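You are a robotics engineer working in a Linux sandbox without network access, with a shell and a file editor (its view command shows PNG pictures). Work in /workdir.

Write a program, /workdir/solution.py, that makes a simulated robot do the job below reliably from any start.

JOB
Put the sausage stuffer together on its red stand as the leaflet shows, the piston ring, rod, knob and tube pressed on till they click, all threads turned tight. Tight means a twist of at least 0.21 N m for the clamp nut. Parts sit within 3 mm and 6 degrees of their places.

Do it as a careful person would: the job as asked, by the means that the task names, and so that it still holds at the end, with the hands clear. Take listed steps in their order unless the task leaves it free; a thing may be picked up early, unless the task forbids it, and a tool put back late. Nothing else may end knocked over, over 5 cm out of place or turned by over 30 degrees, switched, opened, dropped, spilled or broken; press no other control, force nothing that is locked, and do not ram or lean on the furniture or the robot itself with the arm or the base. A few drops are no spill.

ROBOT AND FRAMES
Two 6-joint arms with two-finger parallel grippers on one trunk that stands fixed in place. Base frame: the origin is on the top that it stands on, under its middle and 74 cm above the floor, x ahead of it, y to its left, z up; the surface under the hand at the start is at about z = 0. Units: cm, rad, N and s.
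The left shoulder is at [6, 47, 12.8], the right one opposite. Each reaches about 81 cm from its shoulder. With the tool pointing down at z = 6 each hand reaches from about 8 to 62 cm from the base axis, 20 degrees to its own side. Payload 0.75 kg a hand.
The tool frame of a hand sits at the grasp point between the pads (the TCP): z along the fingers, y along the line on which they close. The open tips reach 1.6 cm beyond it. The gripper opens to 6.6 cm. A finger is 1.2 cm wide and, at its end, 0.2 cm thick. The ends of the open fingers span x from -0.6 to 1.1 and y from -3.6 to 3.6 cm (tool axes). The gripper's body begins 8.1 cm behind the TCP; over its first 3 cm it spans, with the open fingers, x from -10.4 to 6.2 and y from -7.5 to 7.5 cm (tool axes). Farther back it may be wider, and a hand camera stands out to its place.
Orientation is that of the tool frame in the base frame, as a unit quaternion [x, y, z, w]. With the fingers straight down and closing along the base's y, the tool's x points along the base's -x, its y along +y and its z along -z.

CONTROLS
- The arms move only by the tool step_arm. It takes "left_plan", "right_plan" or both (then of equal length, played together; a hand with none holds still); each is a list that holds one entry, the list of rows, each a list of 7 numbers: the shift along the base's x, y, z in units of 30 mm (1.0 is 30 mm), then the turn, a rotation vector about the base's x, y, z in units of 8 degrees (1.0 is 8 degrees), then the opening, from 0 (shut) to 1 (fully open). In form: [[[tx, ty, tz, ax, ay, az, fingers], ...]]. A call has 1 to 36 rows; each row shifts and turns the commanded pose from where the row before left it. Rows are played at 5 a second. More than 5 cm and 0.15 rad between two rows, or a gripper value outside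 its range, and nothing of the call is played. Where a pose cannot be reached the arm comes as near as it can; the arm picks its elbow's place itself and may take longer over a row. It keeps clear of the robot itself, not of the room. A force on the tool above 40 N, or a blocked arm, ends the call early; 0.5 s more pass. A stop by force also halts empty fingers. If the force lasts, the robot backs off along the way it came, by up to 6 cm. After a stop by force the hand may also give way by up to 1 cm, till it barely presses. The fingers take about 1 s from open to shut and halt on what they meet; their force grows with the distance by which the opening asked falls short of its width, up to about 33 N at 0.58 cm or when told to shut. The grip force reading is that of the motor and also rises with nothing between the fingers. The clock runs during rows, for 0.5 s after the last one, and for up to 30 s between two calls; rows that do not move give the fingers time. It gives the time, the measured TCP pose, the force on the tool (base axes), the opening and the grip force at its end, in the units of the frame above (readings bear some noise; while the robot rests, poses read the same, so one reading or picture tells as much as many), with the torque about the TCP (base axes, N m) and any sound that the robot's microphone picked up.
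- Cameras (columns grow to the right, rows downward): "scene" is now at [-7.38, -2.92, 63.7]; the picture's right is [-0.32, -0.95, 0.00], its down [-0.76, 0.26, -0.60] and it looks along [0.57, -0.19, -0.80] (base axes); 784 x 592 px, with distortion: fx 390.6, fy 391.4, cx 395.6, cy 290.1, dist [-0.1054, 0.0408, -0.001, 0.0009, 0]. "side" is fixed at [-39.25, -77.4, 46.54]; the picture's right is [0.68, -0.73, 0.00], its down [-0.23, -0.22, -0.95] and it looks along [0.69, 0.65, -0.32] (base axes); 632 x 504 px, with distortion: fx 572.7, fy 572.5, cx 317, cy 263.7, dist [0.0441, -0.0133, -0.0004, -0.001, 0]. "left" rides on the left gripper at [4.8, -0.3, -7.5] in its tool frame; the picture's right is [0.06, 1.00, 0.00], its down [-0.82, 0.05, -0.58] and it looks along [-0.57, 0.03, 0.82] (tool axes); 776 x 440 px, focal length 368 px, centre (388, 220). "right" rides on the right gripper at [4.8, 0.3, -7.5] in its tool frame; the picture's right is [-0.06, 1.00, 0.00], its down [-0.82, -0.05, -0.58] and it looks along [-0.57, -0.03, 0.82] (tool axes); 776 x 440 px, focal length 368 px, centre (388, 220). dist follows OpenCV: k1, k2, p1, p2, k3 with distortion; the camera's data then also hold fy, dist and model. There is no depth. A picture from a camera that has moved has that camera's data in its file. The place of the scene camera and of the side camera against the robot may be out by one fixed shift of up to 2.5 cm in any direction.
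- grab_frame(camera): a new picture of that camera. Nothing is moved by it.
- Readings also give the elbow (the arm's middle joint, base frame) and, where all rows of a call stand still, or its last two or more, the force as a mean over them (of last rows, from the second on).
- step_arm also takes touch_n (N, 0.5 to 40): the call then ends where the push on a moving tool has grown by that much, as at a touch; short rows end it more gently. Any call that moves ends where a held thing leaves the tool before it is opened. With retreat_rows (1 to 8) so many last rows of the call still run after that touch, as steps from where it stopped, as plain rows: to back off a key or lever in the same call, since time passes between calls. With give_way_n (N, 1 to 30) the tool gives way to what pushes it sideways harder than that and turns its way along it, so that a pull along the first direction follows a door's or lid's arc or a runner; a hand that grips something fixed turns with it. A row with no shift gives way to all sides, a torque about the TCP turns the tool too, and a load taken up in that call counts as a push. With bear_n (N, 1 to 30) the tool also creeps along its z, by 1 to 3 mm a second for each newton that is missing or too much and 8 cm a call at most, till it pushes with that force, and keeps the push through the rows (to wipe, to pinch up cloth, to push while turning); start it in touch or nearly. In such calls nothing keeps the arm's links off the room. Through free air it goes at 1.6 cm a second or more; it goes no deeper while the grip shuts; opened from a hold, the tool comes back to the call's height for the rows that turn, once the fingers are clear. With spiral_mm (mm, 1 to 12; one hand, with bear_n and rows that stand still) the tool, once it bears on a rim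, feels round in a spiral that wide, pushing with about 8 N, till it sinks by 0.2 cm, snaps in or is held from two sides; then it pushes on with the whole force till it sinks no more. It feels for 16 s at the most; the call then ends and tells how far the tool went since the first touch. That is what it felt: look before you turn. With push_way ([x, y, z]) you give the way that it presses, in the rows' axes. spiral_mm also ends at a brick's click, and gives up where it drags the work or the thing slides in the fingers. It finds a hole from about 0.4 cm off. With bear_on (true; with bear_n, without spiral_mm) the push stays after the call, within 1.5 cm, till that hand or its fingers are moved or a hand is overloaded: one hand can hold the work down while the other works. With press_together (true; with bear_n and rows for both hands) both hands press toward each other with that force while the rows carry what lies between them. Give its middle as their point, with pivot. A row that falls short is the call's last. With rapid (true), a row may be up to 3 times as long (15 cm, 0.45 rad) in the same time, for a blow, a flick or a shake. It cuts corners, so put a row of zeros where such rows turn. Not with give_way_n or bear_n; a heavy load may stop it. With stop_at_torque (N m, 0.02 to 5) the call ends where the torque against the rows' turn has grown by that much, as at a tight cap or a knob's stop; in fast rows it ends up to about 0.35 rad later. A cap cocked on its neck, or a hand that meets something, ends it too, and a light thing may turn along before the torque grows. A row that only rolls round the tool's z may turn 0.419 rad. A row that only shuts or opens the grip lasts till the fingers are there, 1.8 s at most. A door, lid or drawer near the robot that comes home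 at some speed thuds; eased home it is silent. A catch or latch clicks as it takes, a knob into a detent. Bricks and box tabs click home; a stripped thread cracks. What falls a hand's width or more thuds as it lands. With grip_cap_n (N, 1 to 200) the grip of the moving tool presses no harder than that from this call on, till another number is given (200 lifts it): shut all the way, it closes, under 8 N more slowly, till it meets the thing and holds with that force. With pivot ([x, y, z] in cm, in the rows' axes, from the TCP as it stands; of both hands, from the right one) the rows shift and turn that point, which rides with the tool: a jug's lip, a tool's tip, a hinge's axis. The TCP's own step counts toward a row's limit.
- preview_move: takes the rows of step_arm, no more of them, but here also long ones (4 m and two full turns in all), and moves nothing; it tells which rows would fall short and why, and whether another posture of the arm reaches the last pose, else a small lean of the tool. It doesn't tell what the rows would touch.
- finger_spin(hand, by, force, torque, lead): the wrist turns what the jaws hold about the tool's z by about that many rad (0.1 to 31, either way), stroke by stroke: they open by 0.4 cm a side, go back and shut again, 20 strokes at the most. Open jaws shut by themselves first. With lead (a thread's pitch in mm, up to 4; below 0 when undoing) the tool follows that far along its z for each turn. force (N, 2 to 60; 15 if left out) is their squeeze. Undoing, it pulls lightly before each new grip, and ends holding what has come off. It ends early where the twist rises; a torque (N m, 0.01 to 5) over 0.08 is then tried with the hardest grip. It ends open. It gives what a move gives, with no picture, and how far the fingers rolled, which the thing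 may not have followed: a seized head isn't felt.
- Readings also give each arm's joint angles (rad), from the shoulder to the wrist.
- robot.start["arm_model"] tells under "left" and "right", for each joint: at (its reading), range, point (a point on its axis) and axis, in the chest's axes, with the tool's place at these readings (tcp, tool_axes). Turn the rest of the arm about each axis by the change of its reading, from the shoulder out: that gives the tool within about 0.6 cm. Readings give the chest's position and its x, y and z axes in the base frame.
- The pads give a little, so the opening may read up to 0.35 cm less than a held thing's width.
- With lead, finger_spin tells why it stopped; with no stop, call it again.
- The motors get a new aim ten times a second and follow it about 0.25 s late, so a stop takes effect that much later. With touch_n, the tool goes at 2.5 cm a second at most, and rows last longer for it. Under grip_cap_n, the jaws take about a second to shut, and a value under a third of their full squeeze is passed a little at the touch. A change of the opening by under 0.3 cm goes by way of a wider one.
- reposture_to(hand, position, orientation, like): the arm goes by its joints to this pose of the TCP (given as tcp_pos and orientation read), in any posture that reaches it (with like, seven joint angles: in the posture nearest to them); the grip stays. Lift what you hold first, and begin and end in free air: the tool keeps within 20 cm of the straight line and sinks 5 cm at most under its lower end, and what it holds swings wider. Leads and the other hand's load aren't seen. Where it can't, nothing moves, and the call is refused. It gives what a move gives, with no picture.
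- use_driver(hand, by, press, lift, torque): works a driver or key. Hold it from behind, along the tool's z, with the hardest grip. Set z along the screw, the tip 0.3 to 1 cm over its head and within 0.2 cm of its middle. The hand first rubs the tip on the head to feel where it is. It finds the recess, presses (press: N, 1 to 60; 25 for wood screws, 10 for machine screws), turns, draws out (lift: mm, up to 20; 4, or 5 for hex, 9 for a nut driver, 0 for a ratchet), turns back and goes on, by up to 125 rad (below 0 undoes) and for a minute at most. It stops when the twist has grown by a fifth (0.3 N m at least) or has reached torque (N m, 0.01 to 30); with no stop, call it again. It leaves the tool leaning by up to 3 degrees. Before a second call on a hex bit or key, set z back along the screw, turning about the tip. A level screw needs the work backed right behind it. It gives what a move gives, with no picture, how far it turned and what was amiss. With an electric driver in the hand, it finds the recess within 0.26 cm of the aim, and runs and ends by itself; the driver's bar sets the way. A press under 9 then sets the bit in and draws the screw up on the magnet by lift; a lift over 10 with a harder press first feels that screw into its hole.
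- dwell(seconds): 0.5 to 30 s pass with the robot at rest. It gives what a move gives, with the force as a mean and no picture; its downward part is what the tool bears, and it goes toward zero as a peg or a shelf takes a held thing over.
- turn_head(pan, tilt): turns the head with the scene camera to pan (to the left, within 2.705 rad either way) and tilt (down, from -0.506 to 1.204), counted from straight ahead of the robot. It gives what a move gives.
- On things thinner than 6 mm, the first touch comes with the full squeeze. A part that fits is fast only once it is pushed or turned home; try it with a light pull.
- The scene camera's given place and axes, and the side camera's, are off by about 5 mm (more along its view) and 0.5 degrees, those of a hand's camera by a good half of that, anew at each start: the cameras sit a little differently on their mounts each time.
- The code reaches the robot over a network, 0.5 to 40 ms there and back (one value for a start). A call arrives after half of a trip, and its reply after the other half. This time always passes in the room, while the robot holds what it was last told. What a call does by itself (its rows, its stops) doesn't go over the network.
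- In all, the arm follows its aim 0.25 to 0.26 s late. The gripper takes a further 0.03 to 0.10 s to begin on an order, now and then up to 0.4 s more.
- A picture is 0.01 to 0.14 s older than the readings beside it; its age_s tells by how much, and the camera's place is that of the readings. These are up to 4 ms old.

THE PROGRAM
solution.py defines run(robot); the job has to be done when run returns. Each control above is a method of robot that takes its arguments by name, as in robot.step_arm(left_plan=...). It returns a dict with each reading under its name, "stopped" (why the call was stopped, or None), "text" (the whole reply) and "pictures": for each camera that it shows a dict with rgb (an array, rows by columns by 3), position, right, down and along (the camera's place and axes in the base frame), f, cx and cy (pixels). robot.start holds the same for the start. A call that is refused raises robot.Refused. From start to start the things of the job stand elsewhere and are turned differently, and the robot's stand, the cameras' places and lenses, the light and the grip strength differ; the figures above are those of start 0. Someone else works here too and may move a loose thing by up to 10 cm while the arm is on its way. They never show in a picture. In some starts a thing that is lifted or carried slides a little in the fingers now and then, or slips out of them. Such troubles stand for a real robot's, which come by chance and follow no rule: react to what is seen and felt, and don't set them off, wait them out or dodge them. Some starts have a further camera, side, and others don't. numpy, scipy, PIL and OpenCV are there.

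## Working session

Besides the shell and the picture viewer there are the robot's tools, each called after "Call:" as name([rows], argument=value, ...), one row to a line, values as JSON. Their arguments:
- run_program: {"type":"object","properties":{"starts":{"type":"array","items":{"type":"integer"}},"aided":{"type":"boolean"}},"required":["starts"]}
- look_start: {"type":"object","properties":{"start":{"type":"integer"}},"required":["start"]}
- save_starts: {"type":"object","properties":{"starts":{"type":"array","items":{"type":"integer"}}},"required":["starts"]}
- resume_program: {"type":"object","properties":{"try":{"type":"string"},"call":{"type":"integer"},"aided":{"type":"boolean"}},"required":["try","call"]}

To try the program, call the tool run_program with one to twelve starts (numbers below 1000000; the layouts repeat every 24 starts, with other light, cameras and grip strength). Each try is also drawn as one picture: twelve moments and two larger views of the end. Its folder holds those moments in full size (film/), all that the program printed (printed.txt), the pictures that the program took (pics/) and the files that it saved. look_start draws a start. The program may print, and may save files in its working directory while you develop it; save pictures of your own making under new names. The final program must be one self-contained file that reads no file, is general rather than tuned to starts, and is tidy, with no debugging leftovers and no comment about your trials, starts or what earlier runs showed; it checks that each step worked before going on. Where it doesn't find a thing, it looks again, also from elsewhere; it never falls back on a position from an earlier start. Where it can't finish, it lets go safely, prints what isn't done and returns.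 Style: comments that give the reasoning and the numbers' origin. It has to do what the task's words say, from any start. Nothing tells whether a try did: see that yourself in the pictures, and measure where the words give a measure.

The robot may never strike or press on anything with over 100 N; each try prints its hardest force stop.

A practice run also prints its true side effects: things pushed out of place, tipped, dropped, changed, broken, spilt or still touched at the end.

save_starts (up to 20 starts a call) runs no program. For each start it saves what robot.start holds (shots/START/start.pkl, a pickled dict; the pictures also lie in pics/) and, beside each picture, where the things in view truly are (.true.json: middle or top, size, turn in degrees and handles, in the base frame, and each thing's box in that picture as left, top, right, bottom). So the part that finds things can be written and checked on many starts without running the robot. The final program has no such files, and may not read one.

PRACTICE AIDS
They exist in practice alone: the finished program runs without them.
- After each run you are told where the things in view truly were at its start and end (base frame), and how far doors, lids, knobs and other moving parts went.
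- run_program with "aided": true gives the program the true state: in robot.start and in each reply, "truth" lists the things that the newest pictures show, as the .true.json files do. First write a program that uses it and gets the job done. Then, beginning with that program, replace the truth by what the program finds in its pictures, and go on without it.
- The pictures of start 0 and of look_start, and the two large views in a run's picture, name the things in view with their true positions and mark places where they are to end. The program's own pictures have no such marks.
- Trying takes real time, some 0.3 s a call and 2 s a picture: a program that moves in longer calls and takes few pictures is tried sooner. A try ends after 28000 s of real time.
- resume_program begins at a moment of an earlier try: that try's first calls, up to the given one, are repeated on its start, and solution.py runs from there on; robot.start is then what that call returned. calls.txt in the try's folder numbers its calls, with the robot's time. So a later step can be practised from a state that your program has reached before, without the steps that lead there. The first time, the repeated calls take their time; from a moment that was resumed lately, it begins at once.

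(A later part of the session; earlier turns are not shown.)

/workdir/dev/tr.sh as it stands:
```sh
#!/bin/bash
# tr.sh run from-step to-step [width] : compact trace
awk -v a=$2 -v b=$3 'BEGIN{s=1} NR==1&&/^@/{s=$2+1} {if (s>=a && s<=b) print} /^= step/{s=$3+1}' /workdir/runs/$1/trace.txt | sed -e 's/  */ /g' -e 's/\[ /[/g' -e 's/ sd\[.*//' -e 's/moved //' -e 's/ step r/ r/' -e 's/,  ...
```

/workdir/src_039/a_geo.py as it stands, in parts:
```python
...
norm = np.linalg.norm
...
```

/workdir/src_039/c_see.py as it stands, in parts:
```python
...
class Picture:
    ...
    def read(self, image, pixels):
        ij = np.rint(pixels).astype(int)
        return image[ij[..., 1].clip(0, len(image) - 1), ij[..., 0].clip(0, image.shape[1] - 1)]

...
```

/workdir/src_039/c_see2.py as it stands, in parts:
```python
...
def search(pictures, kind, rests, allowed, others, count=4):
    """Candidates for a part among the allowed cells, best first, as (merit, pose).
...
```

Call:
run_program(starts=[214,238,262,216,217,218,219,220,221,222,223,224])

```text
start 214: the program ran to its end; ended at 665 s after 463 calls; force stops 0; side effects: none; picture: runs/042_start214/film.png
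truly, at the start (base frame, cm): base seal middle [23.5, -40.6, 2.0], turned 93.0 degrees; stuffer barrel middle [21.1, -8.2, 6.3], turned -101.0 degrees; piston middle [20.3, -18.8, 1.7], turned -36.0 degrees; yoke bar middle [19.4, -29.5, 0.6], turned 5.0 degrees; guide bush middle [36.6, -3.2, 1.0], turned -156.0 degrees; piston ring middle [32.8, -40.1, 2.1], turned 93.0 degrees; push rod middle [40.2, -39.6, 8.3], turned 93.0 degrees; clamp nut middle [32.9, 10.4, 0.8], turned 32.0 degrees; clamp nut middle [43.5, -4.0, 0.8], turned 125.0 degrees; palm knob middle [22.9, 2.7, 1.7], turned 50.0 degrees; stuffing tube middle [34.5, -26.0, 1.2], turned -70.0 degrees; leaflet middle [57.3, 46.7, 13.3], turned -90.0 degrees; candle cup middle [40.4, 39.2, 1.6], turned 90.0 degrees; parts rest middle [31.3, -40.1, 1.9], turned 3.0 degrees; walnut base middle [27.4, 46.7, 5.7], turned -90.0 degrees; candle middle [38.9, 72.0, 4.4], turned 90.0 degrees
truly, at the end (base frame, cm): base seal middle [30.9, -15.8, 4.9], turned 131.0 degrees; stuffer barrel middle [30.9, -15.8, 11.4], turned -100.0 degrees; piston middle [30.9, -15.7, 6.8], turned -24.0 degrees; yoke bar middle [30.9, -15.8, 18.2], turned 90.0 degrees; guide bush middle [30.9, -15.7, 18.7], turned 163.0 degrees; piston ring middle [30.9, -15.7, 6.4], turned 106.0 degrees; push rod middle [30.9, -15.7, 14.4], turned 132.0 degrees; clamp nut middle [30.9, -10.4, 19.6], turned -68.0 degrees; clamp nut middle [30.9, -21.2, 19.6], turned 132.0 degrees; palm knob middle [30.9, -15.7, 22.4], turned 25.0 degrees; stuffing tube middle [20.6, -15.8, 3.0], turned -90.0 degrees; leaflet middle [57.3, 46.7, 13.3], turned -90.0 degrees; candle cup middle [40.4, 39.2, 1.6], turned 90.0 degrees; parts rest middle [31.3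, -40.1, 1.9], turned 3.0 degrees; walnut base middle [27.4, 46.7, 5.7], turned -90.0 degrees; candle middle [38.9, 72.0, 4.4], turned 90.0 degrees
The stuffer is together.

start 238: the program ran to its end; ended at 712 s after 500 calls; force stops 0; side effects: none; picture: runs/042_start238/film.png
truly, at the start (base frame, cm): base seal middle [23.5, -40.6, 2.0], turned 93.0 degrees; stuffer barrel middle [21.1, -8.2, 6.3], turned -101.0 degrees; piston middle [20.3, -18.8, 1.7], turned -36.0 degrees; yoke bar middle [19.4, -29.5, 0.6], turned 5.0 degrees; guide bush middle [36.6, -3.2, 1.0], turned -156.0 degrees; piston ring middle [32.7, -40.1, 2.1], turned 93.0 degrees; push rod middle [40.2, -39.6, 8.3], turned 93.0 degrees; clamp nut middle [32.9, 10.4, 0.8], turned 32.0 degrees; clamp nut middle [43.5, -4.1, 0.8], turned 125.0 degrees; palm knob middle [22.9, 2.7, 1.7], turned 50.0 degrees; stuffing tube middle [34.4, -26.0, 1.2], turned -70.0 degrees; walnut base middle [27.4, 46.7, 5.7], turned -90.0 degrees; candle cup middle [40.4, 39.2, 1.6], turned 90.0 degrees; leaflet middle [57.3, 46.7, 13.3], turned -90.0 degrees; parts rest middle [31.2, -40.2, 1.9], turned 3.0 degrees; candle middle [31.9, 72.0, 4.4], turned 90.0 degrees
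truly, at the end (base frame, cm): base seal middle [30.9, -15.8, 4.9], turned 135.0 degrees; stuffer barrel middle [30.9, -15.8, 11.3], turned -99.0 degrees; piston middle [31.0, -15.8, 6.8], turned -42.0 degrees; yoke bar middle [30.8, -15.7, 18.2], turned 90.0 degrees; guide bush middle [30.9, -15.7, 18.7], turned 163.0 degrees; piston ring middle [31.0, -15.8, 6.4], turned 103.0 degrees; push rod middle [31.0, -15.8, 14.4], turned 133.0 degrees; clamp nut middle [30.9, -10.4, 19.6], turned -55.0 degrees; clamp nut middle [30.9, -21.2, 19.6], turned 114.0 degrees; palm knob middle [31.0, -15.8, 22.4], turned 25.0 degrees; stuffing tube middle [20.6, -15.8, 3.0], turned -90.0 degrees; walnut base middle [27.4, 46.7, 5.7], turned -90.0 degrees; candle cup middle [40.4, 39.2, 1.6], turned 90.0 degrees; leaflet middle [57.3, 46.7, 13.3], turned -90.0 degrees; candle middle [31.9, 72.0, 4.4], turned 90.0 degrees; parts rest middle [31.4, -40.1, 1.9], turned 3.0 degrees
The stuffer is together.

start 262: the program ran to its end; ended at 660 s after 456 calls; force stops 0; side effects: none; picture: runs/042_start262/film.png
truly, at the start (base frame, cm): base seal middle [23.5, -40.6, 2.0], turned 93.0 degrees; stuffer barrel middle [21.1, -8.2, 6.3], turned -101.0 degrees; piston middle [20.3, -18.8, 1.7], turned -36.0 degrees; yoke bar middle [19.4, -29.5, 0.6], turned 5.0 degrees; guide bush middle [36.6, -3.2, 1.0], turned -156.0 degrees; piston ring middle [32.8, -40.1, 2.1], turned 93.0 degrees; push rod middle [40.2, -39.6, 8.3], turned 93.0 degrees; clamp nut middle [32.9, 10.4, 0.8], turned 32.0 degrees; clamp nut middle [43.5, -4.0, 0.8], turned 125.0 degrees; palm knob middle [22.9, 2.7, 1.7], turned 50.0 degrees; stuffing tube middle [34.5, -26.0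, 1.2], turned -70.0 degrees; walnut base middle [27.4, 46.7, 5.7], turned -90.0 degrees; candle cup middle [40.4, 39.2, 1.6], turned 90.0 degrees; parts rest middle [31.3, -40.1, 1.9], turned 3.0 degrees; leaflet middle [57.3, 46.7, 13.3], turned -90.0 degrees; candle middle [31.9, 72.0, 4.4], turned 90.0 degrees
truly, at the end (base frame, cm): base seal middle [31.0, -15.7, 4.8], turned 130.0 degrees; stuffer barrel middle [30.9, -15.8, 11.3], turned -99.0 degrees; piston middle [30.9, -15.9, 6.8], turned -43.0 degrees; yoke bar middle [30.8, -15.7, 18.2], turned 90.0 degrees; guide bush middle [30.9, -15.8, 18.7], turned 161.0 degrees; piston ring middle [30.9, -15.9, 6.5], turned 103.0 degrees; push rod middle [30.9, -15.8, 14.4], turned 129.0 degrees; clamp nut middle [30.9, -10.4, 19.6], turned -58.0 degrees; clamp nut middle [30.9, -21.2, 19.6], turned 113.0 degrees; palm knob middle [30.9, -15.8, 22.4], turned 25.0 degrees; stuffing tube middle [20.6, -15.8, 3.0], turned -90.0 degrees; walnut base middle [27.4, 46.7, 5.7], turned -90.0 degrees; candle cup middle [40.4, 39.2, 1.6], turned 90.0 degrees; parts rest middle [31.3, -40.1, 1.9], turned 3.0 degrees; leaflet middle [57.3, 46.7, 13.3], turned -90.0 degrees; candle middle [31.9, 72.0, 4.4], turned 90.0 degrees
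mount ring: the ring doesn't click
The stuffer is together.

start 216: the program ran to its end; ended at 881 s after 626 calls; force stops 0; side effects: none; picture: runs/042_start216/film.png
truly, at the start (base frame, cm): base seal middle [31.4, -47.0, 2.0], turned 89.0 degrees; stuffer barrel middle [42.1, -4.0, 6.3], turned -154.0 degrees; piston middle [14.8, -3.5, 1.7], turned 92.0 degrees; yoke bar middle [20.2, -33.0, 0.6], turned -20.0 degrees; guide bush middle [20.3, -24.4, 1.0], turned 6.0 degrees; piston ring middle [40.7, -47.3, 2.1], turned 89.0 degrees; push rod middle [48.2, -47.5, 8.3], turned 89.0 degrees; clamp nut middle [30.0, -8.6, 0.8], turned -50.0 degrees; clamp nut middle [36.0, 5.9, 0.8], turned 88.0 degrees; palm knob middle [26.8, -16.4, 1.7], turned 33.0 degrees; stuffing tube middle [43.2, -35.6, 1.2], turned -60.0 degrees; walnut base middle [32.4, 41.7, 5.7], turned -90.0 degrees; leaflet middle [62.3, 41.7, 13.3], turned -90.0 degrees; candle cup middle [45.4, 34.2, 1.6], turned 90.0 degrees; parts rest middle [39.2, -47.2, 1.9], turned -1.0 degrees; candle middle [36.9, 67.0, 4.4], turned 90.0 degrees
truly, at the end (base frame, cm): base seal middle [35.9, -20.8, 4.9], turned 141.0 degrees; stuffer barrel middle [36.0, -20.7, 11.3], turned 138.0 degrees; piston middle [35.9, -20.7, 6.8], turned 69.0 degrees; yoke bar middle [35.8, -20.7, 18.2], turned 90.0 degrees; guide bush middle [35.9, -20.7, 18.7], turned -12.0 degrees; piston ring middle [35.9, -20.7, 6.4], turned -175.0 degrees; push rod middle [35.9, -20.7, 14.4], turned 137.0 degrees; clamp nut middle [35.9, -26.2, 19.6], turned -74.0 degrees; clamp nut middle [35.9, -15.4, 19.6], turned -2.0 degrees; palm knob middle [35.9, -20.7, 22.4], turned -76.0 degrees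; stuffing tube middle [25.6, -20.8, 3.0], turned -90.0 degrees; walnut base middle [32.4, 41.7, 5.7], turned -90.0 degrees; leaflet middle [62.3, 41.7, 13.3], turned -90.0 degrees; candle cup middle [45.4, 34.2, 1.6], turned 90.0 degrees; parts rest middle [39.1, -47.2, 1.9], turned -1.0 degrees; candle middle [36.9, 67.0, 4.4], turned 90.0 degrees
mount barrel: the barrel doesn't go in
The stuffer is together.

start 217: the program ran to its end; ended at 699 s after 485 calls; force stops 0; side effects: none; picture: runs/042_start217/film.png
truly, at the start (base frame, cm): base seal middle [25.3, -38.9, 2.0], turned 80.0 degrees; stuffer barrel middle [26.0, 7.0, 6.3], turned 93.0 degrees; piston middle [37.9, -1.6, 1.7], turned 129.0 degrees; yoke bar middle [16.8, -29.6, 0.6], turned -175.0 degrees; guide bush middle [21.3, -3.0, 1.0], turned 137.0 degrees; piston ring middle [34.4, -40.5, 2.1], turned 80.0 degrees; push rod middle [41.8, -41.7, 8.3], turned 80.0 degrees; clamp nut middle [42.5, -13.4, 0.8], turned -70.0 degrees; clamp nut middle [19.1, -21.3, 0.8], turned 147.0 degrees; palm knob middle [9.1, -10.3, 1.7], turned 99.0 degrees; stuffing tube middle [40.4, -28.2, 1.2], turned -58.0 degrees; walnut base middle [27.4, 46.7, 5.7], turned -90.0 degrees; parts rest middle [33.0, -40.2, 1.9], turned -10.0 degrees; candle cup middle [40.4, 39.2, 1.6], turned 90.0 degrees; leaflet middle [57.3, 46.7, 13.3], turned -90.0 degrees; candle middle [31.9, 72.0, 4.4], turned 90.0 degrees
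truly, at the end (base frame, cm): base seal middle [31.0, -15.7, 4.9], turned 105.0 degrees; stuffer barrel middle [30.9, -15.8, 11.4], turned 82.0 degrees; piston middle [30.9, -15.7, 6.8], turned 126.0 degrees; yoke bar middle [30.9, -15.8, 18.2], turned -90.0 degrees; guide bush middle [30.9, -15.7, 18.7], turned 114.0 degrees; piston ring middle [30.9, -15.7, 6.4], turned 107.0 degrees; push rod middle [30.9, -15.7, 14.4], turned 119.0 degrees; clamp nut middle [30.9, -21.2, 19.6], turned -7.0 degrees; clamp nut middle [30.9, -10.4, 19.6], turned 53.0 degrees; palm knob middle [30.9, -15.7, 22.4], turned 61.0 degrees; stuffing tube middle [20.6, -15.8, 3.0], turned -90.0 degrees; walnut base middle [27.4, 46.7, 5.7], turned -90.0 degrees; parts rest middle [32.9, -40.2, 1.9], turned -10.0 degrees; candle cup middle [40.4, 39.2, 1.6], turned 90.0 degrees; leaflet middle [57.3, 46.7, 13.3], turned -90.0 degrees; candle middle [31.9, 72.0, 4.4], turned 90.0 degrees
The stuffer is together.

start 218: the program ran to its end; ended at 759 s after 535 calls; force stops 0; side effects: none; picture: runs/042_start218/film.png
truly, at the start (base frame, cm): base seal middle [29.7, -47.0, 2.0], turned 101.0 degrees; stuffer barrel middle [33.5, -5.9, 6.3], turned -142.0 degrees; piston middle [14.6, -13.9, 1.7], turned -32.0 degrees; yoke bar middle [13.1, -31.0, 0.6], turned 174.0 degrees; guide bush middle [20.8, 6.0, 1.0], turned -68.0 degrees; piston ring middle [38.8, -45.3, 2.1], turned 101.0 degrees; push rod middle [46.2, -43.9, 8.3], turned 101.0 degrees; clamp nut middle [30.7, 5.8, 0.8], turned 114.0 degrees; clamp nut middle [45.5, -9.8, 0.8], turned 123.0 degrees; palm knob middle [46.8, -22.5, 1.7], turned 12.0 degrees; stuffing tube middle [44.7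, -31.9, 1.2], turned -65.0 degrees; walnut base middle [32.4, 41.7, 5.7], turned -90.0 degrees; candle middle [29.9, 67.0, 4.4], turned 90.0 degrees; parts rest middle [37.4, -45.5, 1.9], turned 11.0 degrees; candle middle [36.9, 67.0, 4.4], turned 90.0 degrees; candle cup middle [45.4, 34.2, 1.6], turned 90.0 degrees
truly, at the end (base frame, cm): base seal middle [35.9, -20.7, 4.9], turned 161.0 degrees; stuffer barrel middle [36.0, -20.8, 11.3], turned -155.0 degrees; piston middle [35.9, -20.7, 6.8], turned -50.0 degrees; yoke bar middle [35.8, -20.8, 18.2], turned -90.0 degrees; guide bush middle [35.9, -20.8, 18.7], turned -99.0 degrees; piston ring middle [35.9, -20.7, 6.4], turned -23.0 degrees; push rod middle [35.9, -20.7, 14.4], turned 140.0 degrees; clamp nut middle [35.9, -15.4, 19.6], turned 12.0 degrees; clamp nut middle [35.9, -26.2, 19.6], turned 151.0 degrees; palm knob middle [35.9, -20.7, 22.4], turned 26.0 degrees; stuffing tube middle [25.6, -20.8, 3.0], turned -90.0 degrees; walnut base middle [32.4, 41.7, 5.7], turned -90.0 degrees; candle middle [29.9, 67.0, 4.4], turned 90.0 degrees; parts rest middle [37.3, -45.5, 1.9], turned 11.0 degrees; candle middle [36.9, 67.0, 4.4], turned 90.0 degrees; candle cup middle [45.4, 34.2, 1.6], turned 90.0 degrees
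mount ring: the ring doesn't go in
The stuffer is together.

start 219: the program ran to its end; ended at 705 s after 482 calls; force stops 0; side effects: none; picture: runs/042_start219/film.png
truly, at the start (base frame, cm): base seal middle [21.7, -44.4, 2.0], turned 69.0 degrees; stuffer barrel middle [16.4, -0.4, 6.3], turned 85.0 degrees; piston middle [25.4, 5.0, 1.7], turned 17.0 degrees; yoke bar middle [22.5, -13.0, 0.6], turned 24.0 degrees; guide bush middle [46.5, -21.5, 1.0], turned 8.0 degrees; piston ring middle [30.4, -47.7, 2.1], turned 69.0 degrees; push rod middle [37.4, -50.3, 8.3], turned 69.0 degrees; clamp nut middle [35.1, -5.3, 0.8], turned 51.0 degrees; clamp nut middle [37.8, 1.7, 0.8], turned 122.0 degrees; palm knob middle [19.5, -25.8, 1.7], turned 14.0 degrees; stuffing tube middle [39.7, -33.4, 1.2], turned -98.0 degrees; walnut base middle [32.4, 41.7, 5.7], turned -90.0 degrees; parts rest middle [29.0, -47.1, 1.9], turned -21.0 degrees; leaflet middle [62.3, 41.7, 13.3], turned -90.0 degrees; candle cup middle [45.4, 34.2, 1.6], turned 90.0 degrees; candle middle [36.9, 67.0, 4.4], turned 90.0 degrees
truly, at the end (base frame, cm): base seal middle [36.0, -20.8, 4.9], turned 105.0 degrees; stuffer barrel middle [35.9, -20.8, 11.4], turned 73.0 degrees; piston middle [35.8, -20.7, 6.8], turned -4.0 degrees; yoke bar middle [35.8, -20.8, 18.2], turned 90.0 degrees; guide bush middle [35.8, -20.7, 18.7], turned 21.0 degrees; piston ring middle [35.8, -20.7, 6.4], turned 108.0 degrees; push rod middle [35.8, -20.7, 14.4], turned 121.0 degrees; clamp nut middle [35.9, -15.4, 19.6], turned -55.0 degrees; clamp nut middle [35.9, -26.2, 19.6], turned 161.0 degrees; palm knob middle [35.8, -20.7, 22.4], turned -2.0 degrees; stuffing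 tube middle [25.6, -20.8, 3.0], turned -90.0 degrees; walnut base middle [32.4, 41.7, 5.7], turned -90.0 degrees; parts rest middle [29.0, -47.1, 1.9], turned -21.0 degrees; leaflet middle [62.3, 41.7, 13.3], turned -90.0 degrees; candle cup middle [45.4, 34.2, 1.6], turned 90.0 degrees; candle middle [36.9, 67.0, 4.4], turned 90.0 degrees
mount tube: the tube needs another grip
The stuffer is together.

start 220: the program ran to its end; ended at 722 s after 502 calls; force stops 0; side effects: none; picture: runs/042_start220/film.png
truly, at the start (base frame, cm): base seal middle [25.7, -48.0, 2.0], turned 95.0 degrees; stuffer barrel middle [47.1, -3.8, 6.3], turned -58.0 degrees; piston middle [23.5, -15.3, 1.7], turned 135.0 degrees; yoke bar middle [34.2, -3.8, 0.6], turned -179.0 degrees; guide bush middle [31.0, 5.5, 1.0], turned 179.0 degrees; piston ring middle [34.9, -47.2, 2.1], turned 95.0 degrees; push rod middle [42.4, -46.6, 8.3], turned 95.0 degrees; clamp nut middle [22.1, -5.5, 0.8], turned -170.0 degrees; clamp nut middle [45.2, 5.3, 0.8], turned -2.0 degrees; palm knob middle [24.1, -29.2, 1.7], turned -109.0 degrees; stuffing tube middle [36.7, -36.4, 1.2], turned -84.0 degrees; walnut base middle [32.4, 41.7, 5.7], turned -90.0 degrees; parts rest middle [33.4, -47.3, 1.9], turned 5.0 degrees; leaflet middle [62.3, 41.7, 13.3], turned -90.0 degrees; candle cup middle [45.4, 34.2, 1.6], turned 90.0 degrees; candle middle [36.9, 67.0, 4.4], turned 90.0 degrees
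truly, at the end (base frame, cm): base seal middle [35.9, -20.7, 4.8], turned 149.0 degrees; stuffer barrel middle [35.9, -20.7, 11.3], turned -38.0 degrees; piston middle [35.9, -20.7, 6.8], turned 129.0 degrees; yoke bar middle [35.9, -20.7, 18.2], turned -90.0 degrees; guide bush middle [35.9, -20.7, 18.7], turned 159.0 degrees; piston ring middle [35.9, -20.7, 6.4], turned -178.0 degrees; push rod middle [35.9, -20.7, 14.4], turned 148.0 degrees; clamp nut middle [35.9, -26.2, 19.6], turned 179.0 degrees; clamp nut middle [35.9, -15.4, 19.6], turned -80.0 degrees; palm knob middle [35.9, -20.7, 22.4], turned -128.0 degrees; stuffing tube middle [25.6, -20.8, 3.0], turned -90.0 degrees; walnut base middle [32.4, 41.7, 5.7], turned -90.0 degrees; parts rest middle [33.3, -47.3, 1.9], turned 5.0 degrees; leaflet middle [62.3, 41.7, 13.3], turned -90.0 degrees; candle cup middle [45.4, 34.2, 1.6], turned 90.0 degrees; candle middle [36.9, 67.0, 4.4], turned 90.0 degrees
mount bush: the bush has been moved
The stuffer is together.

start 221: the program ran to its end; ended at 660 s after 465 calls; force stops 0; side effects: none; picture: runs/042_start221/film.png
truly, at the start (base frame, cm): base seal middle [20.5, -39.8, 2.0], turned 73.0 degrees; stuffer barrel middle [38.4, 4.1, 6.3], turned 70.0 degrees; piston middle [15.3, -7.2, 1.7], turned -50.0 degrees; yoke bar middle [15.4, -18.9, 0.6], turned 176.0 degrees; guide bush middle [27.6, -4.8, 1.0], turned -76.0 degrees; piston ring middle [29.4, -42.5, 2.1], turned 73.0 degrees; push rod middle [36.6, -44.8, 8.3], turned 73.0 degrees; clamp nut middle [37.4, -5.8, 0.8], turned 47.0 degrees; clamp nut middle [16.5, 0.5, 0.8], turned -117.0 degrees; palm knob middle [20.9, -26.7, 1.7], turned 124.0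 degrees; stuffing tube middle [31.6, -28.4, 1.2], turned -88.0 degrees; leaflet middle [57.3, 46.7, 13.3], turned -90.0 degrees; candle cup middle [40.4, 39.2, 1.6], turned 90.0 degrees; parts rest middle [28.0, -42.1, 1.9], turned -17.0 degrees; walnut base middle [27.4, 46.7, 5.7], turned -90.0 degrees; candle middle [38.9, 72.0, 4.4], turned 90.0 degrees
truly, at the end (base frame, cm): base seal middle [31.0, -15.7, 4.9], turned 111.0 degrees; stuffer barrel middle [30.9, -15.8, 11.3], turned 72.0 degrees; piston middle [30.8, -15.8, 6.8], turned -72.0 degrees; yoke bar middle [30.8, -15.7, 18.2], turned -90.0 degrees; guide bush middle [30.8, -15.7, 18.7], turned -134.0 degrees; piston ring middle [30.8, -15.8, 6.4], turned 109.0 degrees; push rod middle [30.8, -15.8, 14.4], turned 122.0 degrees; clamp nut middle [30.9, -21.2, 19.6], turned 64.0 degrees; clamp nut middle [30.9, -10.4, 19.6], turned 139.0 degrees; palm knob middle [30.8, -15.8, 22.4], turned -176.0 degrees; stuffing tube middle [20.6, -15.8, 3.0], turned -90.0 degrees; leaflet middle [57.3, 46.7, 13.3], turned -90.0 degrees; candle cup middle [40.4, 39.2, 1.6], turned 90.0 degrees; parts rest middle [28.0, -42.1, 1.9], turned -17.0 degrees; walnut base middle [27.4, 46.7, 5.7], turned -90.0 degrees; candle middle [38.9, 72.0, 4.4], turned 90.0 degrees
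The stuffer is together.

start 222: the program ran to its end; ended at 813 s after 570 calls; force stops 0; side effects: none; picture: runs/042_start222/film.png
truly, at the start (base frame, cm): base seal middle [19.2, -40.0, 2.0], turned 87.0 degrees; stuffer barrel middle [46.5, -17.0, 6.3], turned -166.0 degrees; piston middle [11.2, -14.8, 1.7], turned -149.0 degrees; yoke bar middle [26.3, -9.2, 0.6], turned -115.0 degrees; guide bush middle [46.5, 5.4, 1.0], turned 82.0 degrees; piston ring middle [28.4, -40.5, 2.1], turned 87.0 degrees; push rod middle [35.9, -41.0, 8.3], turned 87.0 degrees; clamp nut middle [30.6, -27.5, 0.8], turned -74.0 degrees; clamp nut middle [28.3, 1.8, 0.8], turned 52.0 degrees; palm knob middle [39.0, -3.0, 1.7], turned 8.0 degrees; stuffing tube middle [44.0, -25.9, 1.2], turned -74.0 degrees; walnut base middle [32.4, 46.7, 5.7], turned -90.0 degrees; candle cup middle [45.4, 39.2, 1.6], turned 90.0 degrees; leaflet middle [62.3, 46.7, 13.3], turned -90.0 degrees; parts rest middle [27.0, -40.5, 1.9], turned -3.0 degrees; candle middle [36.9, 72.0, 4.4], turned 90.0 degrees
truly, at the end (base frame, cm): base seal middle [36.0, -15.8, 4.9], turned 108.0 degrees; stuffer barrel middle [35.9, -15.9, 11.3], turned -130.0 degrees; piston middle [35.9, -15.8, 6.8], turned -170.0 degrees; yoke bar middle [35.8, -15.7, 18.2], turned -90.0 degrees; guide bush middle [35.9, -15.8, 18.7], turned 101.0 degrees; piston ring middle [35.9, -15.8, 6.4], turned 110.0 degrees; push rod middle [35.9, -15.8, 14.4], turned 121.0 degrees; clamp nut middle [35.9, -10.4, 19.6], turned -103.0 degrees; clamp nut middle [35.9, -21.2, 19.6], turned 69.0 degrees; palm knob middle [35.9, -15.8, 22.4], turned -53.0 degrees; stuffing tube middle [25.6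, -15.8, 3.0], turned -90.0 degrees; walnut base middle [32.4, 46.7, 5.7], turned -90.0 degrees; candle cup middle [45.4, 39.2, 1.6], turned 90.0 degrees; leaflet middle [62.3, 46.7, 13.3], turned -90.0 degrees; parts rest middle [26.9, -40.5, 1.9], turned -3.0 degrees; candle middle [36.9, 72.0, 4.4], turned 90.0 degrees
The stuffer is together.

start 223: the program ran to its end; ended at 626 s after 430 calls; force stops 0; side effects: none; picture: runs/042_start223/film.png
truly, at the start (base frame, cm): base seal middle [23.6, -38.9, 2.0], turned 92.0 degrees; stuffer barrel middle [41.4, 6.4, 6.3], turned -36.0 degrees; piston middle [31.2, 4.5, 1.7], turned -89.0 degrees; yoke bar middle [9.7, -21.1, 0.6], turned -31.0 degrees; guide bush middle [39.5, -3.9, 1.0], turned -174.0 degrees; piston ring middle [32.8, -38.6, 2.1], turned 92.0 degrees; push rod middle [40.3, -38.4, 8.3], turned 92.0 degrees; clamp nut middle [26.8, -3.6, 0.8], turned 71.0 degrees; clamp nut middle [21.2, -23.9, 0.8], turned 142.0 degrees; palm knob middle [40.8, -18.5, 1.7], turned -135.0 degrees; stuffing tube middle [37.9, -27.9, 1.2], turned -63.0 degrees; walnut base middle [27.4, 46.7, 5.7], turned -90.0 degrees; parts rest middle [31.3, -38.6, 1.9], turned 2.0 degrees; candle cup middle [40.4, 39.2, 1.6], turned 90.0 degrees; leaflet middle [57.3, 46.7, 13.3], turned -90.0 degrees; candle middle [31.9, 72.0, 4.4], turned 90.0 degrees
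truly, at the end (base frame, cm): base seal middle [30.8, -15.7, 4.9], turned 115.0 degrees; stuffer barrel middle [30.9, -15.8, 11.3], turned -30.0 degrees; piston middle [30.9, -15.7, 6.8], turned -83.0 degrees; yoke bar middle [30.9, -15.7, 18.2], turned -90.0 degrees; guide bush middle [30.9, -15.7, 18.7], turned -180.0 degrees; piston ring middle [30.9, -15.7, 6.4], turned 105.0 degrees; push rod middle [30.9, -15.7, 14.4], turned 131.0 degrees; clamp nut middle [30.9, -21.2, 19.6], turned 70.0 degrees; clamp nut middle [30.9, -10.4, 19.6], turned 147.0 degrees; palm knob middle [30.9, -15.7, 22.4], turned -111.0 degrees; stuffing tube middle [20.6, -15.8, 3.0], turned -90.0 degrees; walnut base middle [27.4, 46.7, 5.7], turned -90.0 degrees; parts rest middle [31.3, -38.7, 1.9], turned 2.0 degrees; candle cup middle [40.4, 39.2, 1.6], turned 90.0 degrees; leaflet middle [57.3, 46.7, 13.3], turned -90.0 degrees; candle middle [31.9, 72.0, 4.4], turned 90.0 degrees
The stuffer is together.

start 224: the program ran to its end; ended at 668 s after 455 calls; force stops 0; side effects: none; picture: runs/042_start224/film.png
truly, at the start (base frame, cm): base seal middle [23.5, -39.6, 2.0], turned 82.0 degrees; stuffer barrel middle [37.7, 5.5, 6.3], turned 154.0 degrees; piston middle [21.0, -24.4, 1.7], turned -8.0 degrees; yoke bar middle [15.8, -7.2, 0.6], turned -138.0 degrees; guide bush middle [29.4, 8.2, 1.0], turned 178.0 degrees; piston ring middle [32.8, -40.8, 2.1], turned 82.0 degrees; push rod middle [40.2, -41.8, 8.3], turned 82.0 degrees; clamp nut middle [27.4, -1.8, 0.8], turned 51.0 degrees; clamp nut middle [23.6, 9.2, 0.8], turned 150.0 degrees; palm knob middle [40.7, -19.8, 1.7], turned 77.0 degrees; stuffing tube middle [33.4, -28.8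, 1.2], turned -67.0 degrees; leaflet middle [57.3, 46.7, 13.3], turned -90.0 degrees; candle cup middle [40.4, 39.2, 1.6], turned 90.0 degrees; parts rest middle [31.3, -40.6, 1.9], turned -8.0 degrees; walnut base middle [27.4, 46.7, 5.7], turned -90.0 degrees; candle middle [38.9, 72.0, 4.4], turned 90.0 degrees
truly, at the end (base frame, cm): base seal middle [31.0, -15.7, 4.9], turned 105.0 degrees; stuffer barrel middle [31.0, -15.8, 11.3], turned 158.0 degrees; piston middle [31.0, -15.8, 6.8], turned -15.0 degrees; yoke bar middle [30.9, -15.7, 18.2], turned -90.0 degrees; guide bush middle [31.0, -15.7, 18.7], turned 162.0 degrees; piston ring middle [31.0, -15.8, 6.4], turned -43.0 degrees; push rod middle [31.0, -15.7, 14.4], turned 125.0 degrees; clamp nut middle [30.9, -10.4, 19.6], turned -44.0 degrees; clamp nut middle [30.9, -21.2, 19.6], turned 166.0 degrees; palm knob middle [31.0, -15.7, 22.4], turned 101.0 degrees; stuffing tube middle [20.6, -15.8, 3.0], turned -90.0 degrees; leaflet middle [57.3, 46.7, 13.3], turned -90.0 degrees; candle cup middle [40.4, 39.2, 1.6], turned 90.0 degrees; parts rest middle [31.2, -40.6, 1.9], turned -8.0 degrees; walnut base middle [27.4, 46.7, 5.7], turned -90.0 degrees; candle middle [38.9, 72.0, 4.4], turned 90.0 degrees
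mount ring: the ring doesn't go in
The stuffer is together.
```

```bash
cd /workdir; cat > dev/rel.py <<'E'
import glob,re,sys,numpy as np
def p(l):
    m=re.search(r'p\[(.*?)\] F\[(.*?)\].* w([\d.]+)',l); return np.array([float(x) for x in m.group(1).split(',')]),np.array([float(x) for x in m.group(2).split(',')]),float(m.group(3))
for pat,n in (('036',0),('042',1)):
    D={}
    for f in sorted(glob.glob(f'/workdir/runs/{pat}_start*/trace.txt')):
        L=open(f).read().split('\n')
        for st in (3,4,5,6,7,8,9,10,12,17,18):
            s=[i for i,l in enumerate(L) if l.startswith(f"= step {st} ")]
            if not s: continue
            k=max(i for i in range(s[0]) if L[i].startswith('> let_go'))
            calls=lambda ls:[l for l in ls if re.match(r'  #\d+ t',l)]
            b=p(calls(L[k-14:k])[-1]); a=[p(l) for l in calls(L[k:k+6])[:2]]
            ax=0 if st==18 else 2
            D.setdefault(st,[]).append([(a[0][0]-b[0])[ax] if n else 0,(a[n][0]-b[0])[ax], np.linalg.norm(np.delete(a[n][0]-b[0],ax))])
    print(pat)
    for st,v in D.items():
        v=np.array(v); print(st,'ease mean %.2f max %.2f | total mean %.2f min %.2f max %.2f | side max %.2f'%(v[:,0].mean(),v[:,0].max(),v[:,1].mean(),v[:,1].min(),v[:,1].max(),v[:,2].max()))
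E
python3 dev/rel.py; dev/tr.sh 042_start262 4 5 170 | head -70
```

```text
036
3 ease mean 0.00 max 0.00 | total mean 0.02 min -0.07 max 0.17 | side max 0.38
4 ease mean 0.00 max 0.00 | total mean -0.09 min -0.20 max 0.04 | side max 0.22
5 ease mean 0.00 max 0.00 | total mean -0.05 min -0.11 max 0.05 | side max 0.13
6 ease mean 0.00 max 0.00 | total mean -0.06 min -0.35 max 0.12 | side max 0.14
7 ease mean 0.00 max 0.00 | total mean -0.14 min -0.24 max -0.02 | side max 0.18
8 ease mean 0.00 max 0.00 | total mean -0.08 min -0.21 max 0.04 | side max 0.13
9 ease mean 0.00 max 0.00 | total mean -0.04 min -0.12 max 0.04 | side max 0.19
10 ease mean 0.00 max 0.00 | total mean -0.04 min -0.23 max 0.01 | side max 0.08
12 ease mean 0.00 max 0.00 | total mean -0.03 min -0.17 max 0.03 | side max 0.12
17 ease mean 0.00 max 0.00 | total mean -0.25 min -0.39 max -0.07 | side max 0.13
18 ease mean 0.00 max 0.00 | total mean 0.16 min 0.05 max 0.25 | side max 0.17
042
3 ease mean -0.01 max 0.01 | total mean 0.06 min -0.04 max 0.14 | side max 0.29
4 ease mean 0.02 max 0.10 | total mean 0.03 min 0.00 max 0.12 | side max 0.09
5 ease mean 0.01 max 0.04 | total mean 0.04 min 0.00 max 0.22 | side max 0.16
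6 ease mean 0.02 max 0.09 | total mean 0.03 min -0.01 max 0.11 | side max 0.05
7 ease mean 0.03 max 0.05 | total mean 0.04 min 0.02 max 0.07 | side max 0.10
8 ease mean 0.01 max 0.02 | total mean 0.03 min 0.01 max 0.05 | side max 0.11
9 ease mean 0.01 max 0.03 | total mean 0.02 min 0.01 max 0.06 | side max 0.10
10 ease mean 0.00 max 0.02 | total mean 0.02 min 0.00 max 0.10 | side max 0.06
12 ease mean 0.00 max 0.27 | total mean 0.03 min -0.10 max 0.61 | side max 0.06
17 ease mean 0.01 max 0.03 | total mean 0.02 min -0.05 max 0.08 | side max 0.11
18 ease mean 0.00 max 0.03 | total mean 0.03 min 0.00 max 0.10 | side max 0.11
> pick [piston 2.5]
 #48 t84.2 r14 p[20.34 -18.77 7.28] F[0.2 -0.7 3.5] Mz-0.03 q6 0.016 w4.19 g0.1 
 fit confirm piston share 0.86 mm[0.7 -0.79 -1.2 ] deg[0.2 -0.37 -0. ] at[-10.56 -3.09 -0.11] axis[-0.31 -0.18]
 #50 t85.4 r2 p[20.4 -18.97 5.34] F[0.5 1.3 5.0] Mz-0.01 q6 0.016 w4.19 g0.1 
 settled [-0.38 -0.63 -0.36]
 #51 t86.5 r3 p[20.44 -18.97 3.58] F[0.6 0.9 5.0] Mz-0.01 q6 0.017 w4.19 g0.0 
 #52 t88.0 r2 p[20.46 -18.99 3.55] F[-1.6 -2.9 -0.1] Mz-0.06 q6 0.017 w2.07 g33.7 
 #53 t89.1 r3 p[20.52 -18.92 6.19] F[0.5 0.3 -7.4] Mz-0.02 q6 0.012 w2.07 g33.5 
> bring [4 3.4]
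 fit firm piston share 0.75 mm[-0.2 -0.01 0.32] deg[0.1 -0.08 -0.05] at[-10.49 -3.05 2.66] axis[-0.38 -0.6 ]
 fit loose piston share 0.75 mm[-0.2 -0.01 0.33] deg[0.09 -0.08 -0.08] at[-10.49 -3.05 2.66] axis[-0.38 -0.59]
 fit loose piston share 0.76 mm[-0.14 0.1 0.8 ] deg[1.08 -0.69 -0.21] at[-10.49 -3.04 2.7 ] axis[-0.98 -1.58]
 #55 t93.8 r15 p[31.09 -15.9 18.67] F[-7.5 -8.3 -4.4] Mz-0.02 q6 -0.07 w2.07 g32.9 
 #56 t94.5 r1 p[31.02 -15.86 18.71] F[8.9 9.9 3.4] Mz0.03 q6 -0.07 w2.07 g33.1 
 settled [0.33 -0.65 0.67]
 #57 t96.4 r7 p[30.96 -15.86 12.54] F[1.2 0.8 4.3] Mz0.04 q6 -0.068 w2.07 g33.2 
 fit firm piston share 0.76 mm[-0.22 -0.01 0.42] deg[0.15 -0.11 -0.05] at[-0.06 -0.05 8.99] axis[0.36 0.07]
 fit loose piston share 0.76 mm[-0.05 -0.07 0.22] deg[0.06 -0. 0.01] at[-0.06 -0.06 9. ] axis[0.37 0.07]
 fit loose piston share 0.76 mm[0.01 0.02 0.53] deg[0.81 -0.62 -0.04] at[-0.06 -0.05 9.03] axis[-0.24 -0.68]
 fit sight_stand stand share 0.88 mm[0.61 -0.17 -1.12] deg[-0.06 -0.02 -0.03] at[0.06 -0.02 -0.11] axis[-0.02 0.06]
 #59 t98.0 r3 p[31.06 -15.8 9.11] F[0.6 2.6 3.0] Mz-0.04 q6 -0.068 w2.07 g33.4 
 settled [-0.21 0.23 -0.52]
 #60 t99.1 r3 p[31.05 -15.91 8.67] F[2.7 1.2 16.8] Mz0.01 q6 -0.068 w2.07 g33.3 
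 lower to -0.30: 0.11 aside(base) [-0.1 -0.71 0. ]
> let_go []
 #61 t100.0 r2 p[31.05 -15.9 8.67] F[1.2 2.1 -0.7] Mz-0.03 q6 -0.068 w2.07 g33.3 
 #62 t101.1 r2 p[31.08 -15.91 8.68] F[0.7 2.5 -1.0] Mz-0.05 q6 -0.068 w3.37 g0.0 
 #63 t102.7 r5 p[31.1 -15.82 13.0] F[0.3 0.8 -5.9] Mz0.03 q6 -0.068 w3.37 g0.1 
 fit sight_stand stand share 0.86 mm[0.62 -0.1 1.07] deg[-0.08 -0.1 0.05] at[0.06 -0.01 0.11] axis[-0.1 0.08]
 fit check piston share 0.85 mm[-0.13 -0.45 0.24] deg[0.39 -0.31 0. ] at[0.04 -0.05 5.23] axis[-0.41 -0.32]
= step 4 (mount piston) done at call 64
> pick [ring 2.5]
 #65 t107.6 r16 p[32.74 -39.77 6.41] F[0.9 1.0 4.0] Mz-0.04 q6 -0.56 w6.57 g0.0 
 fit confirm ring share 0.77 mm[-0.47 -0.02 -2.84] deg[-0.01 -0.04 0. ] at[2. -24.29 1.48] axis[-0.07 0.02]
 #67 t108.7 r2 p[32.79 -39.88 4.25] F[1.1 1.4 5.1] Mz0.02 q6 -0.559 w6.57 g0.0 
 settled [-0.92 -0.45 -0.72]
 #68 t109.7 r2 p[32.85 -39.91 3.3] F[1.7 0.8 5.1] Mz0.03 q6 -0.557 w6.57 g0.1 
 #69 t111.1 r2 p[32.86 -39.94 3.27] F[0.7 0.2 -0.5] Mz0.03 q6 -0.557 w5.0 g32.2 
 #70 t112.2 r3 p[32.98 -39.85 5.91] F[-0.3 -0.8 -6.9] Mz-0.01 q6 -0.559 w5.0 g32.2 
> bring [4 5.6]
 fit firm ring share 0.69 mm[0.28 0.49 2.02] deg[0.05 -0.05 -0.03] at[2.15 -24.23 4.47] axis[-0.51 -0.21]
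 fit loose ring share 0.71 mm[0.28 0.49 2.04] deg[0.05 -0.05 -0.04] at[2.15 -24.23 4.48] axis[-0.51 -0.2 ]
 fit loose ring share 0.73 mm[0.32 0.52 1.96] deg[0.25 -0.24 -0.02] at[2.16 -24.23 4.47] axis[-0.7 -0.41]
 #72 t120.3 r27 p[31.05 -16.08 17.4] F[1.5 1.1 4.4] Mz0.04 q6 -0.063 w5.0 g32.5 
 #73 t121.1 r1 p[30.96 -15.97 17.24] F[0.4 -1.0 3.1] Mz0.0 q6 -0.063 w5.0 g32.7 
 #74 t122.4 r4 p[30.98 -15.95 17.3] F[1.3 1.6 4.3] Mz-0.05 q6 -0.066 w5.0 g32.7 
 settled [0.5 -0.36 -1.61]
 #75 t124.1 r6 p[30.95 -15.93 11.41] F[2.4 1.1 3.9] Mz-0.01 q6 -0.065 w5.0 g32.6 
> enter [0.76 piston]
 fit firm ring share 0.69 mm[0.22 0.56 1.98] deg[0.11 -0.06 -0.03] at[0.01 -0.05 9.92] axis[-0.08 0.2 ]
 fit loose ring share 0.68 mm[-0.01 0.02 -0.06] deg[0.06 -0.01 -0.01] at[0.01 -0.05 9.91] axis[-0.07 0.2 ]
 fit loose ring share 0.69 mm[0.02 0.05 -0.13] deg[0.24 -0.13 0.02] at[0.01 -0.05 9.91] axis[-0.19 0.02]
 fit sight_stand stand share 0.89 mm[0.73 -0.37 -1.02] deg[-0.1 0.02 -0.05] at[0.07 -0.04 -0.1 ] axis[0.02 0.1 ]
 fit check piston share 0.80 mm[-0.03 0.08 -0.16] deg[0.21 -0.07 0. ] at[0.06 -0.06 5.01] axis[-0.36 -0.51]
 fit sight_stand stand share 0.89 mm[0.72 -0.36 -1.03] deg[-0.1 0.02 -0.05] at[0.07 -0.04 -0.1 ] axis[0.02 0.1 ]
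 #77 t125.6 r2 p[30.96 -15.89 8.54] F[0.3 1.4 4.8] Mz0.06 q6 -0.065 w5.0 g32.8 
 #78 t127.0 r4 p[31.01 -15.87 8.54] F[1.5 0.4 3.8] Mz0.01 q6 -0.065 w5.0 g33.0 
 #79 t128.3 r4 p[30.95 -15.9 8.52] F[-0.3 2.0 4.7] Mz-0.01 q6 -0.065 w5.0 g32.7 
 #80 t129.6 r4 p[30.91 -15.99 8.54] F[0.0 2.3 4.9] Mz0.01 q6 -0.063 w5.0 g32.6 
 #81 t130.9 r4 p[30.96 -15.9 8.55] F[0.9 1.4 3.8] Mz0.0 q6 -0.061 w5.0 g32.6 
 #82 t132.2 r4 p[30.97 -15.96 8.59] F[0.5 2.7 4.8] Mz0.02 q6 -0.065 w5.0 g32.2 
 settled [-0.46 -0.13 0.34]
 #83 t133.6 r4 p[31.0 -15.97 7.52] F[2.2 4.0 14.3] Mz0.03 q6 -0.066 w5.0 g32.0 
 lower to -0.09: 0.12 aside(base) [-0.17 -0.31 0. ]
> press []
 #84 t134.3 r1 p[31.01 -15.97 7.53] F[-4.1 -4.4 11.5] Mz0.01 q6 -0.066 w5.0 g32.2 
 lower to -0.20: 0.13 aside(base) [0.04 -0.19 0. ]
 #85 t135.2 r2 p[31.02 -15.96 7.52] F[-0.4 1.1 17.8] Mz0.06 q6 -0.065 w5.0 g32.6 
 lower to -0.50: 0.12 aside(base) [0.11 -0.15 0. ]
 #86 t136.3 r3 p[31.03 -15.96 7.51] F[-1.0 -0.4 22.4] Mz0.06 q6 -0.063 w5.0 g32.2 
```

```bash
cd /workdir; dev/tr.sh 042_start262 4 5 150 | sed -n 71,110p | grep -v "fit " ; python3 - <<'E'
import glob,re
for f in sorted(glob.glob('/workdir/runs/042_start*/trace.txt')):
    L=open(f).read().split('\n')
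    s=[i for i,l in enumerate(L) if l.startswith("= step 12 ")]
    k=max(i for i in range(s[0]) if L[i].startswith('> let_go'))
    z=lambda l:float(re.search(r'p\[.*?, .*?, (.*?)\]',l).group(1))
    c=[l for l in L[k:k+6] if re.match(r'  #\d+ t',l)]; b=[l for l in L[k-14:k] if re.match(r'  #\d+ t',l)][-1]
    if z(c[1])-z(b)>0.2:
        print(f); print('\n'.join(l[:150] for l in L[k-22:k+8] if 'fit ' not in l))
E
```

```text
 lower to -0.80: 0.11 aside(base) [0.17 -0.11 0. ]
 #87 t137.7 r4 p[31.04 -15.96 7.5] F[-1.5 -2.5 26.4] Mz0.08 q6 -0.061 w5.0 g33.2 
 lower to -1.10: 0.11 aside(base) [0.34 0.07 -0. ]
 #88 t139.0 r4 p[31.05 -15.95 7.5] F[-5.8 -5.4 27.4] Mz-0.01 q6 -0.063 w5.0 g32.8 
 lower to -1.40: 0.12 aside(base) [0.37 0.18 -0. ]
 #89 t140.5 r5 p[31.09 -15.94 7.49] F[-7.8 -6.3 30.2] Mz-0.11 q6 -0.065 w5.0 g33.0 
 lower to -1.70: 0.10 aside(base) [0.83 0.5 -0. ]
 #90 t142.2 r6 p[31.16 -15.95 10.35] F[-0.4 0.0 -6.5] Mz0.0 q6 -0.065 w5.0 g33.2 
 lower to 2.50: 2.97 aside(base) [1.63 0.04 -0. ]
mount ring: the ring doesnt click
> bring [4 5.6]
 #92 t145.7 r9 p[30.99 -15.92 17.5] F[0.8 0.9 4.6] Mz0.04 q6 -0.065 w5.0 g32.7 
 #93 t146.4 r1 p[30.8 -16.09 17.2] F[-4.7 -7.5 -3.3] Mz0.02 q6 -0.065 w5.0 g32.9 
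 #94 t147.7 r4 p[30.97 -15.89 17.56] F[1.0 0.8 4.9] Mz-0.04 q6 -0.066 w5.0 g32.7 
 settled [0.44 0.15 0.89]
 #95 t149.6 r7 p[30.93 -15.94 11.59] F[1.5 0.9 3.5] Mz0.04 q6 -0.063 w5.0 g32.4 
> enter [0.76 piston]
 #97 t151.4 r3 p[31.1 -15.92 8.52] F[1.5 0.7 4.0] Mz0.03 q6 -0.063 w5.0 g32.7 
 settled [-0.19 0.1 -0.51]
 #98 t152.5 r3 p[31.06 -15.95 7.54] F[1.2 1.1 11.1] Mz0.01 q6 -0.061 w5.0 g33.3 heard: snap
 lower to -0.09: 0.12 aside(base) [-0.6 -0.12 0. ]
> press []
> let_go []
 #99 t153.4 r2 p[31.05 -15.95 7.55] F[3.9 3.1 2.4] Mz0.05 q6 -0.061 w5.0 g32.7 heard: pop
 #100 t155.4 r2 p[31.03 -15.91 7.56] F[1.6 3.7 -2.4] Mz-0.04 q6 -0.061 w5.58 g0.1 
 #101 t156.9 r5 p[31.08 -15.79 11.82] F[-1.1 0.9 -6.5] Mz0.0 q6 -0.061 w5.6 g0.0 
= step 5 (mount ring) done at call 102
/workdir/runs/042_start222/trace.txt
  #389 t558.4 step r24  p[35.75, -10.59, 25.88] F[-11.0, -13.8, -9.6] Mz-0.03 q6 -0.012 w2.77 g28.5 
> enter [1.96] cpu52
  #391 t559.6 step r2  p[35.74, -10.41, 23.85] F[11.5, 15.3, 7.5] Mz0.02 q6 -0.026 w2.77 g28.9 
  #392 t560.9 step r4  p[36.09, -10.55, 23.59] F[12.4, 14.0, 7.1] Mz0.01 q6 -0.024 w2.77 g29.4 
  #393 t562.2 step r4  p[36.0, -10.45, 23.44] F[10.9, 15.0, 6.6] Mz0.06 q6 -0.021 w2.77 g29.7 
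  #394 t563.5 step r4  p[35.92, -10.29, 23.63] F[10.7, 11.8, 5.4] Mz0.01 q6 -0.019 w2.77 g29.2 
  #395 t564.9 step r4  p[35.97, -10.31, 23.57] F[11.7, 13.4, 6.9] Mz0.02 q6 -0.019 w2.77 g28.6 
  #396 t566.2 step r4  p[35.97, -10.35, 23.62] F[12.2, 15.3, 7.0] Mz-0.02 q6 -0.021 w2.77 g29.0 
  #397 t567.5 step r4  p[35.93, -10.59, 23.48] F[13.2, 14.3, 6.9] Mz0.02 q6 -0.014 w2.77 g29.2 
  #398 t568.8 step r4  p[35.98, -10.59, 23.49] F[12.3, 14.2, 7.0] Mz0.03 q6 -0.016 w2.77 g28.9 
  #399 t570.1 step r4  p[35.83, -10.55, 23.54] F[12.4, 15.0, 6.7] Mz0.04 q6 -0.014 w2.77 g29.1 
  #400 t571.4 step r4  p[35.87, -10.66, 23.49] F[10.9, 12.5, 5.6] Mz0.03 q6 -0.024 w2.77 g29.2 
  #401 t572.7 step r4  p[35.76, -10.53, 23.39] F[13.1, 14.5, 6.9] Mz0.04 q6 -0.019 w2.77 g28.9 
    settled [-1.17 -1.22 -0.97]
  #402 t573.9 step r3  p[35.84, -10.33, 22.49] F[11.6, 11.4, 6.5] Mz0.03 q6 -0.017 w2.77 g28.6 
    lower to 1.11: 1.38 aside(base) [-0.22  0.9  -0.  ]
  #403 t574.8 step r2  p[35.95, -10.34, 22.31] F[8.6, 11.2, 7.8] Mz0.01 q6 -0.014 w2.77 g29.3 
    lower to 0.75: 1.20 aside(base) [ 0.77  0.86 -0.  ]
> let_go [] cpu52
  #404 t575.7 step r2  p[35.93, -10.36, 22.58] F[-8.2, -10.0, -7.1] Mz0.01 q6 -0.014 w2.77 g28.8 
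  #405 t576.6 step r2  p[35.97, -10.28, 22.92] F[-7.8, -10.1, -7.2] Mz0.01 q6 -0.014 w3.78 g0.0 
  #406 t578.1 step r5  p[36.04, -10.2, 26.88] F[-11.3, -13.9, -10.5] Mz-0.01 q6 -0.014 w3.78 g0.0 
= step 12 ('mount', 'nut 2') done at call 407 cpu52
> sight_nut ['nut 2'] cpu52
```

```bash
cd /workdir; cat runs/0*/trace.txt | grep -o "heard: [a-z, ]*" | sort | uniq -c; grep -l "pop" runs/0*/trace.txt | wc -l; for f in $(grep -l "heard:.*pop" runs/0[2-4]*/trace.txt); do echo $f; grep -B3 -A2 "heard:.*pop" $f | grep -v "fit " | cut -c1-150; done | tail -90
```

```text
      1 heard: pop
    357 heard: snap
      5 heard: snap 
     62 heard: thud
     10 heard: thud 
      2 heard: thud, thud
      2 heard: thud, thud, thud, thud
1
runs/042_start262/trace.txt
    lower to -0.09: 0.12 aside(base) [-0.6  -0.12  0.  ]
> press [] cpu27
> let_go [] cpu27
  #99 t153.4 step r2  p[31.05, -15.95, 7.55] F[3.9, 3.1, 2.4] Mz0.05 q6 -0.061 w5.0 g32.7 heard: pop
  #100 t155.4 step r2  p[31.03, -15.91, 7.56] F[1.6, 3.7, -2.4] Mz-0.04 q6 -0.061 w5.58 g0.1 
  #101 t156.9 step r5  p[31.08, -15.79, 11.82] F[-1.1, 0.9, -6.5] Mz0.0 q6 -0.061 w5.6 g0.0 
```

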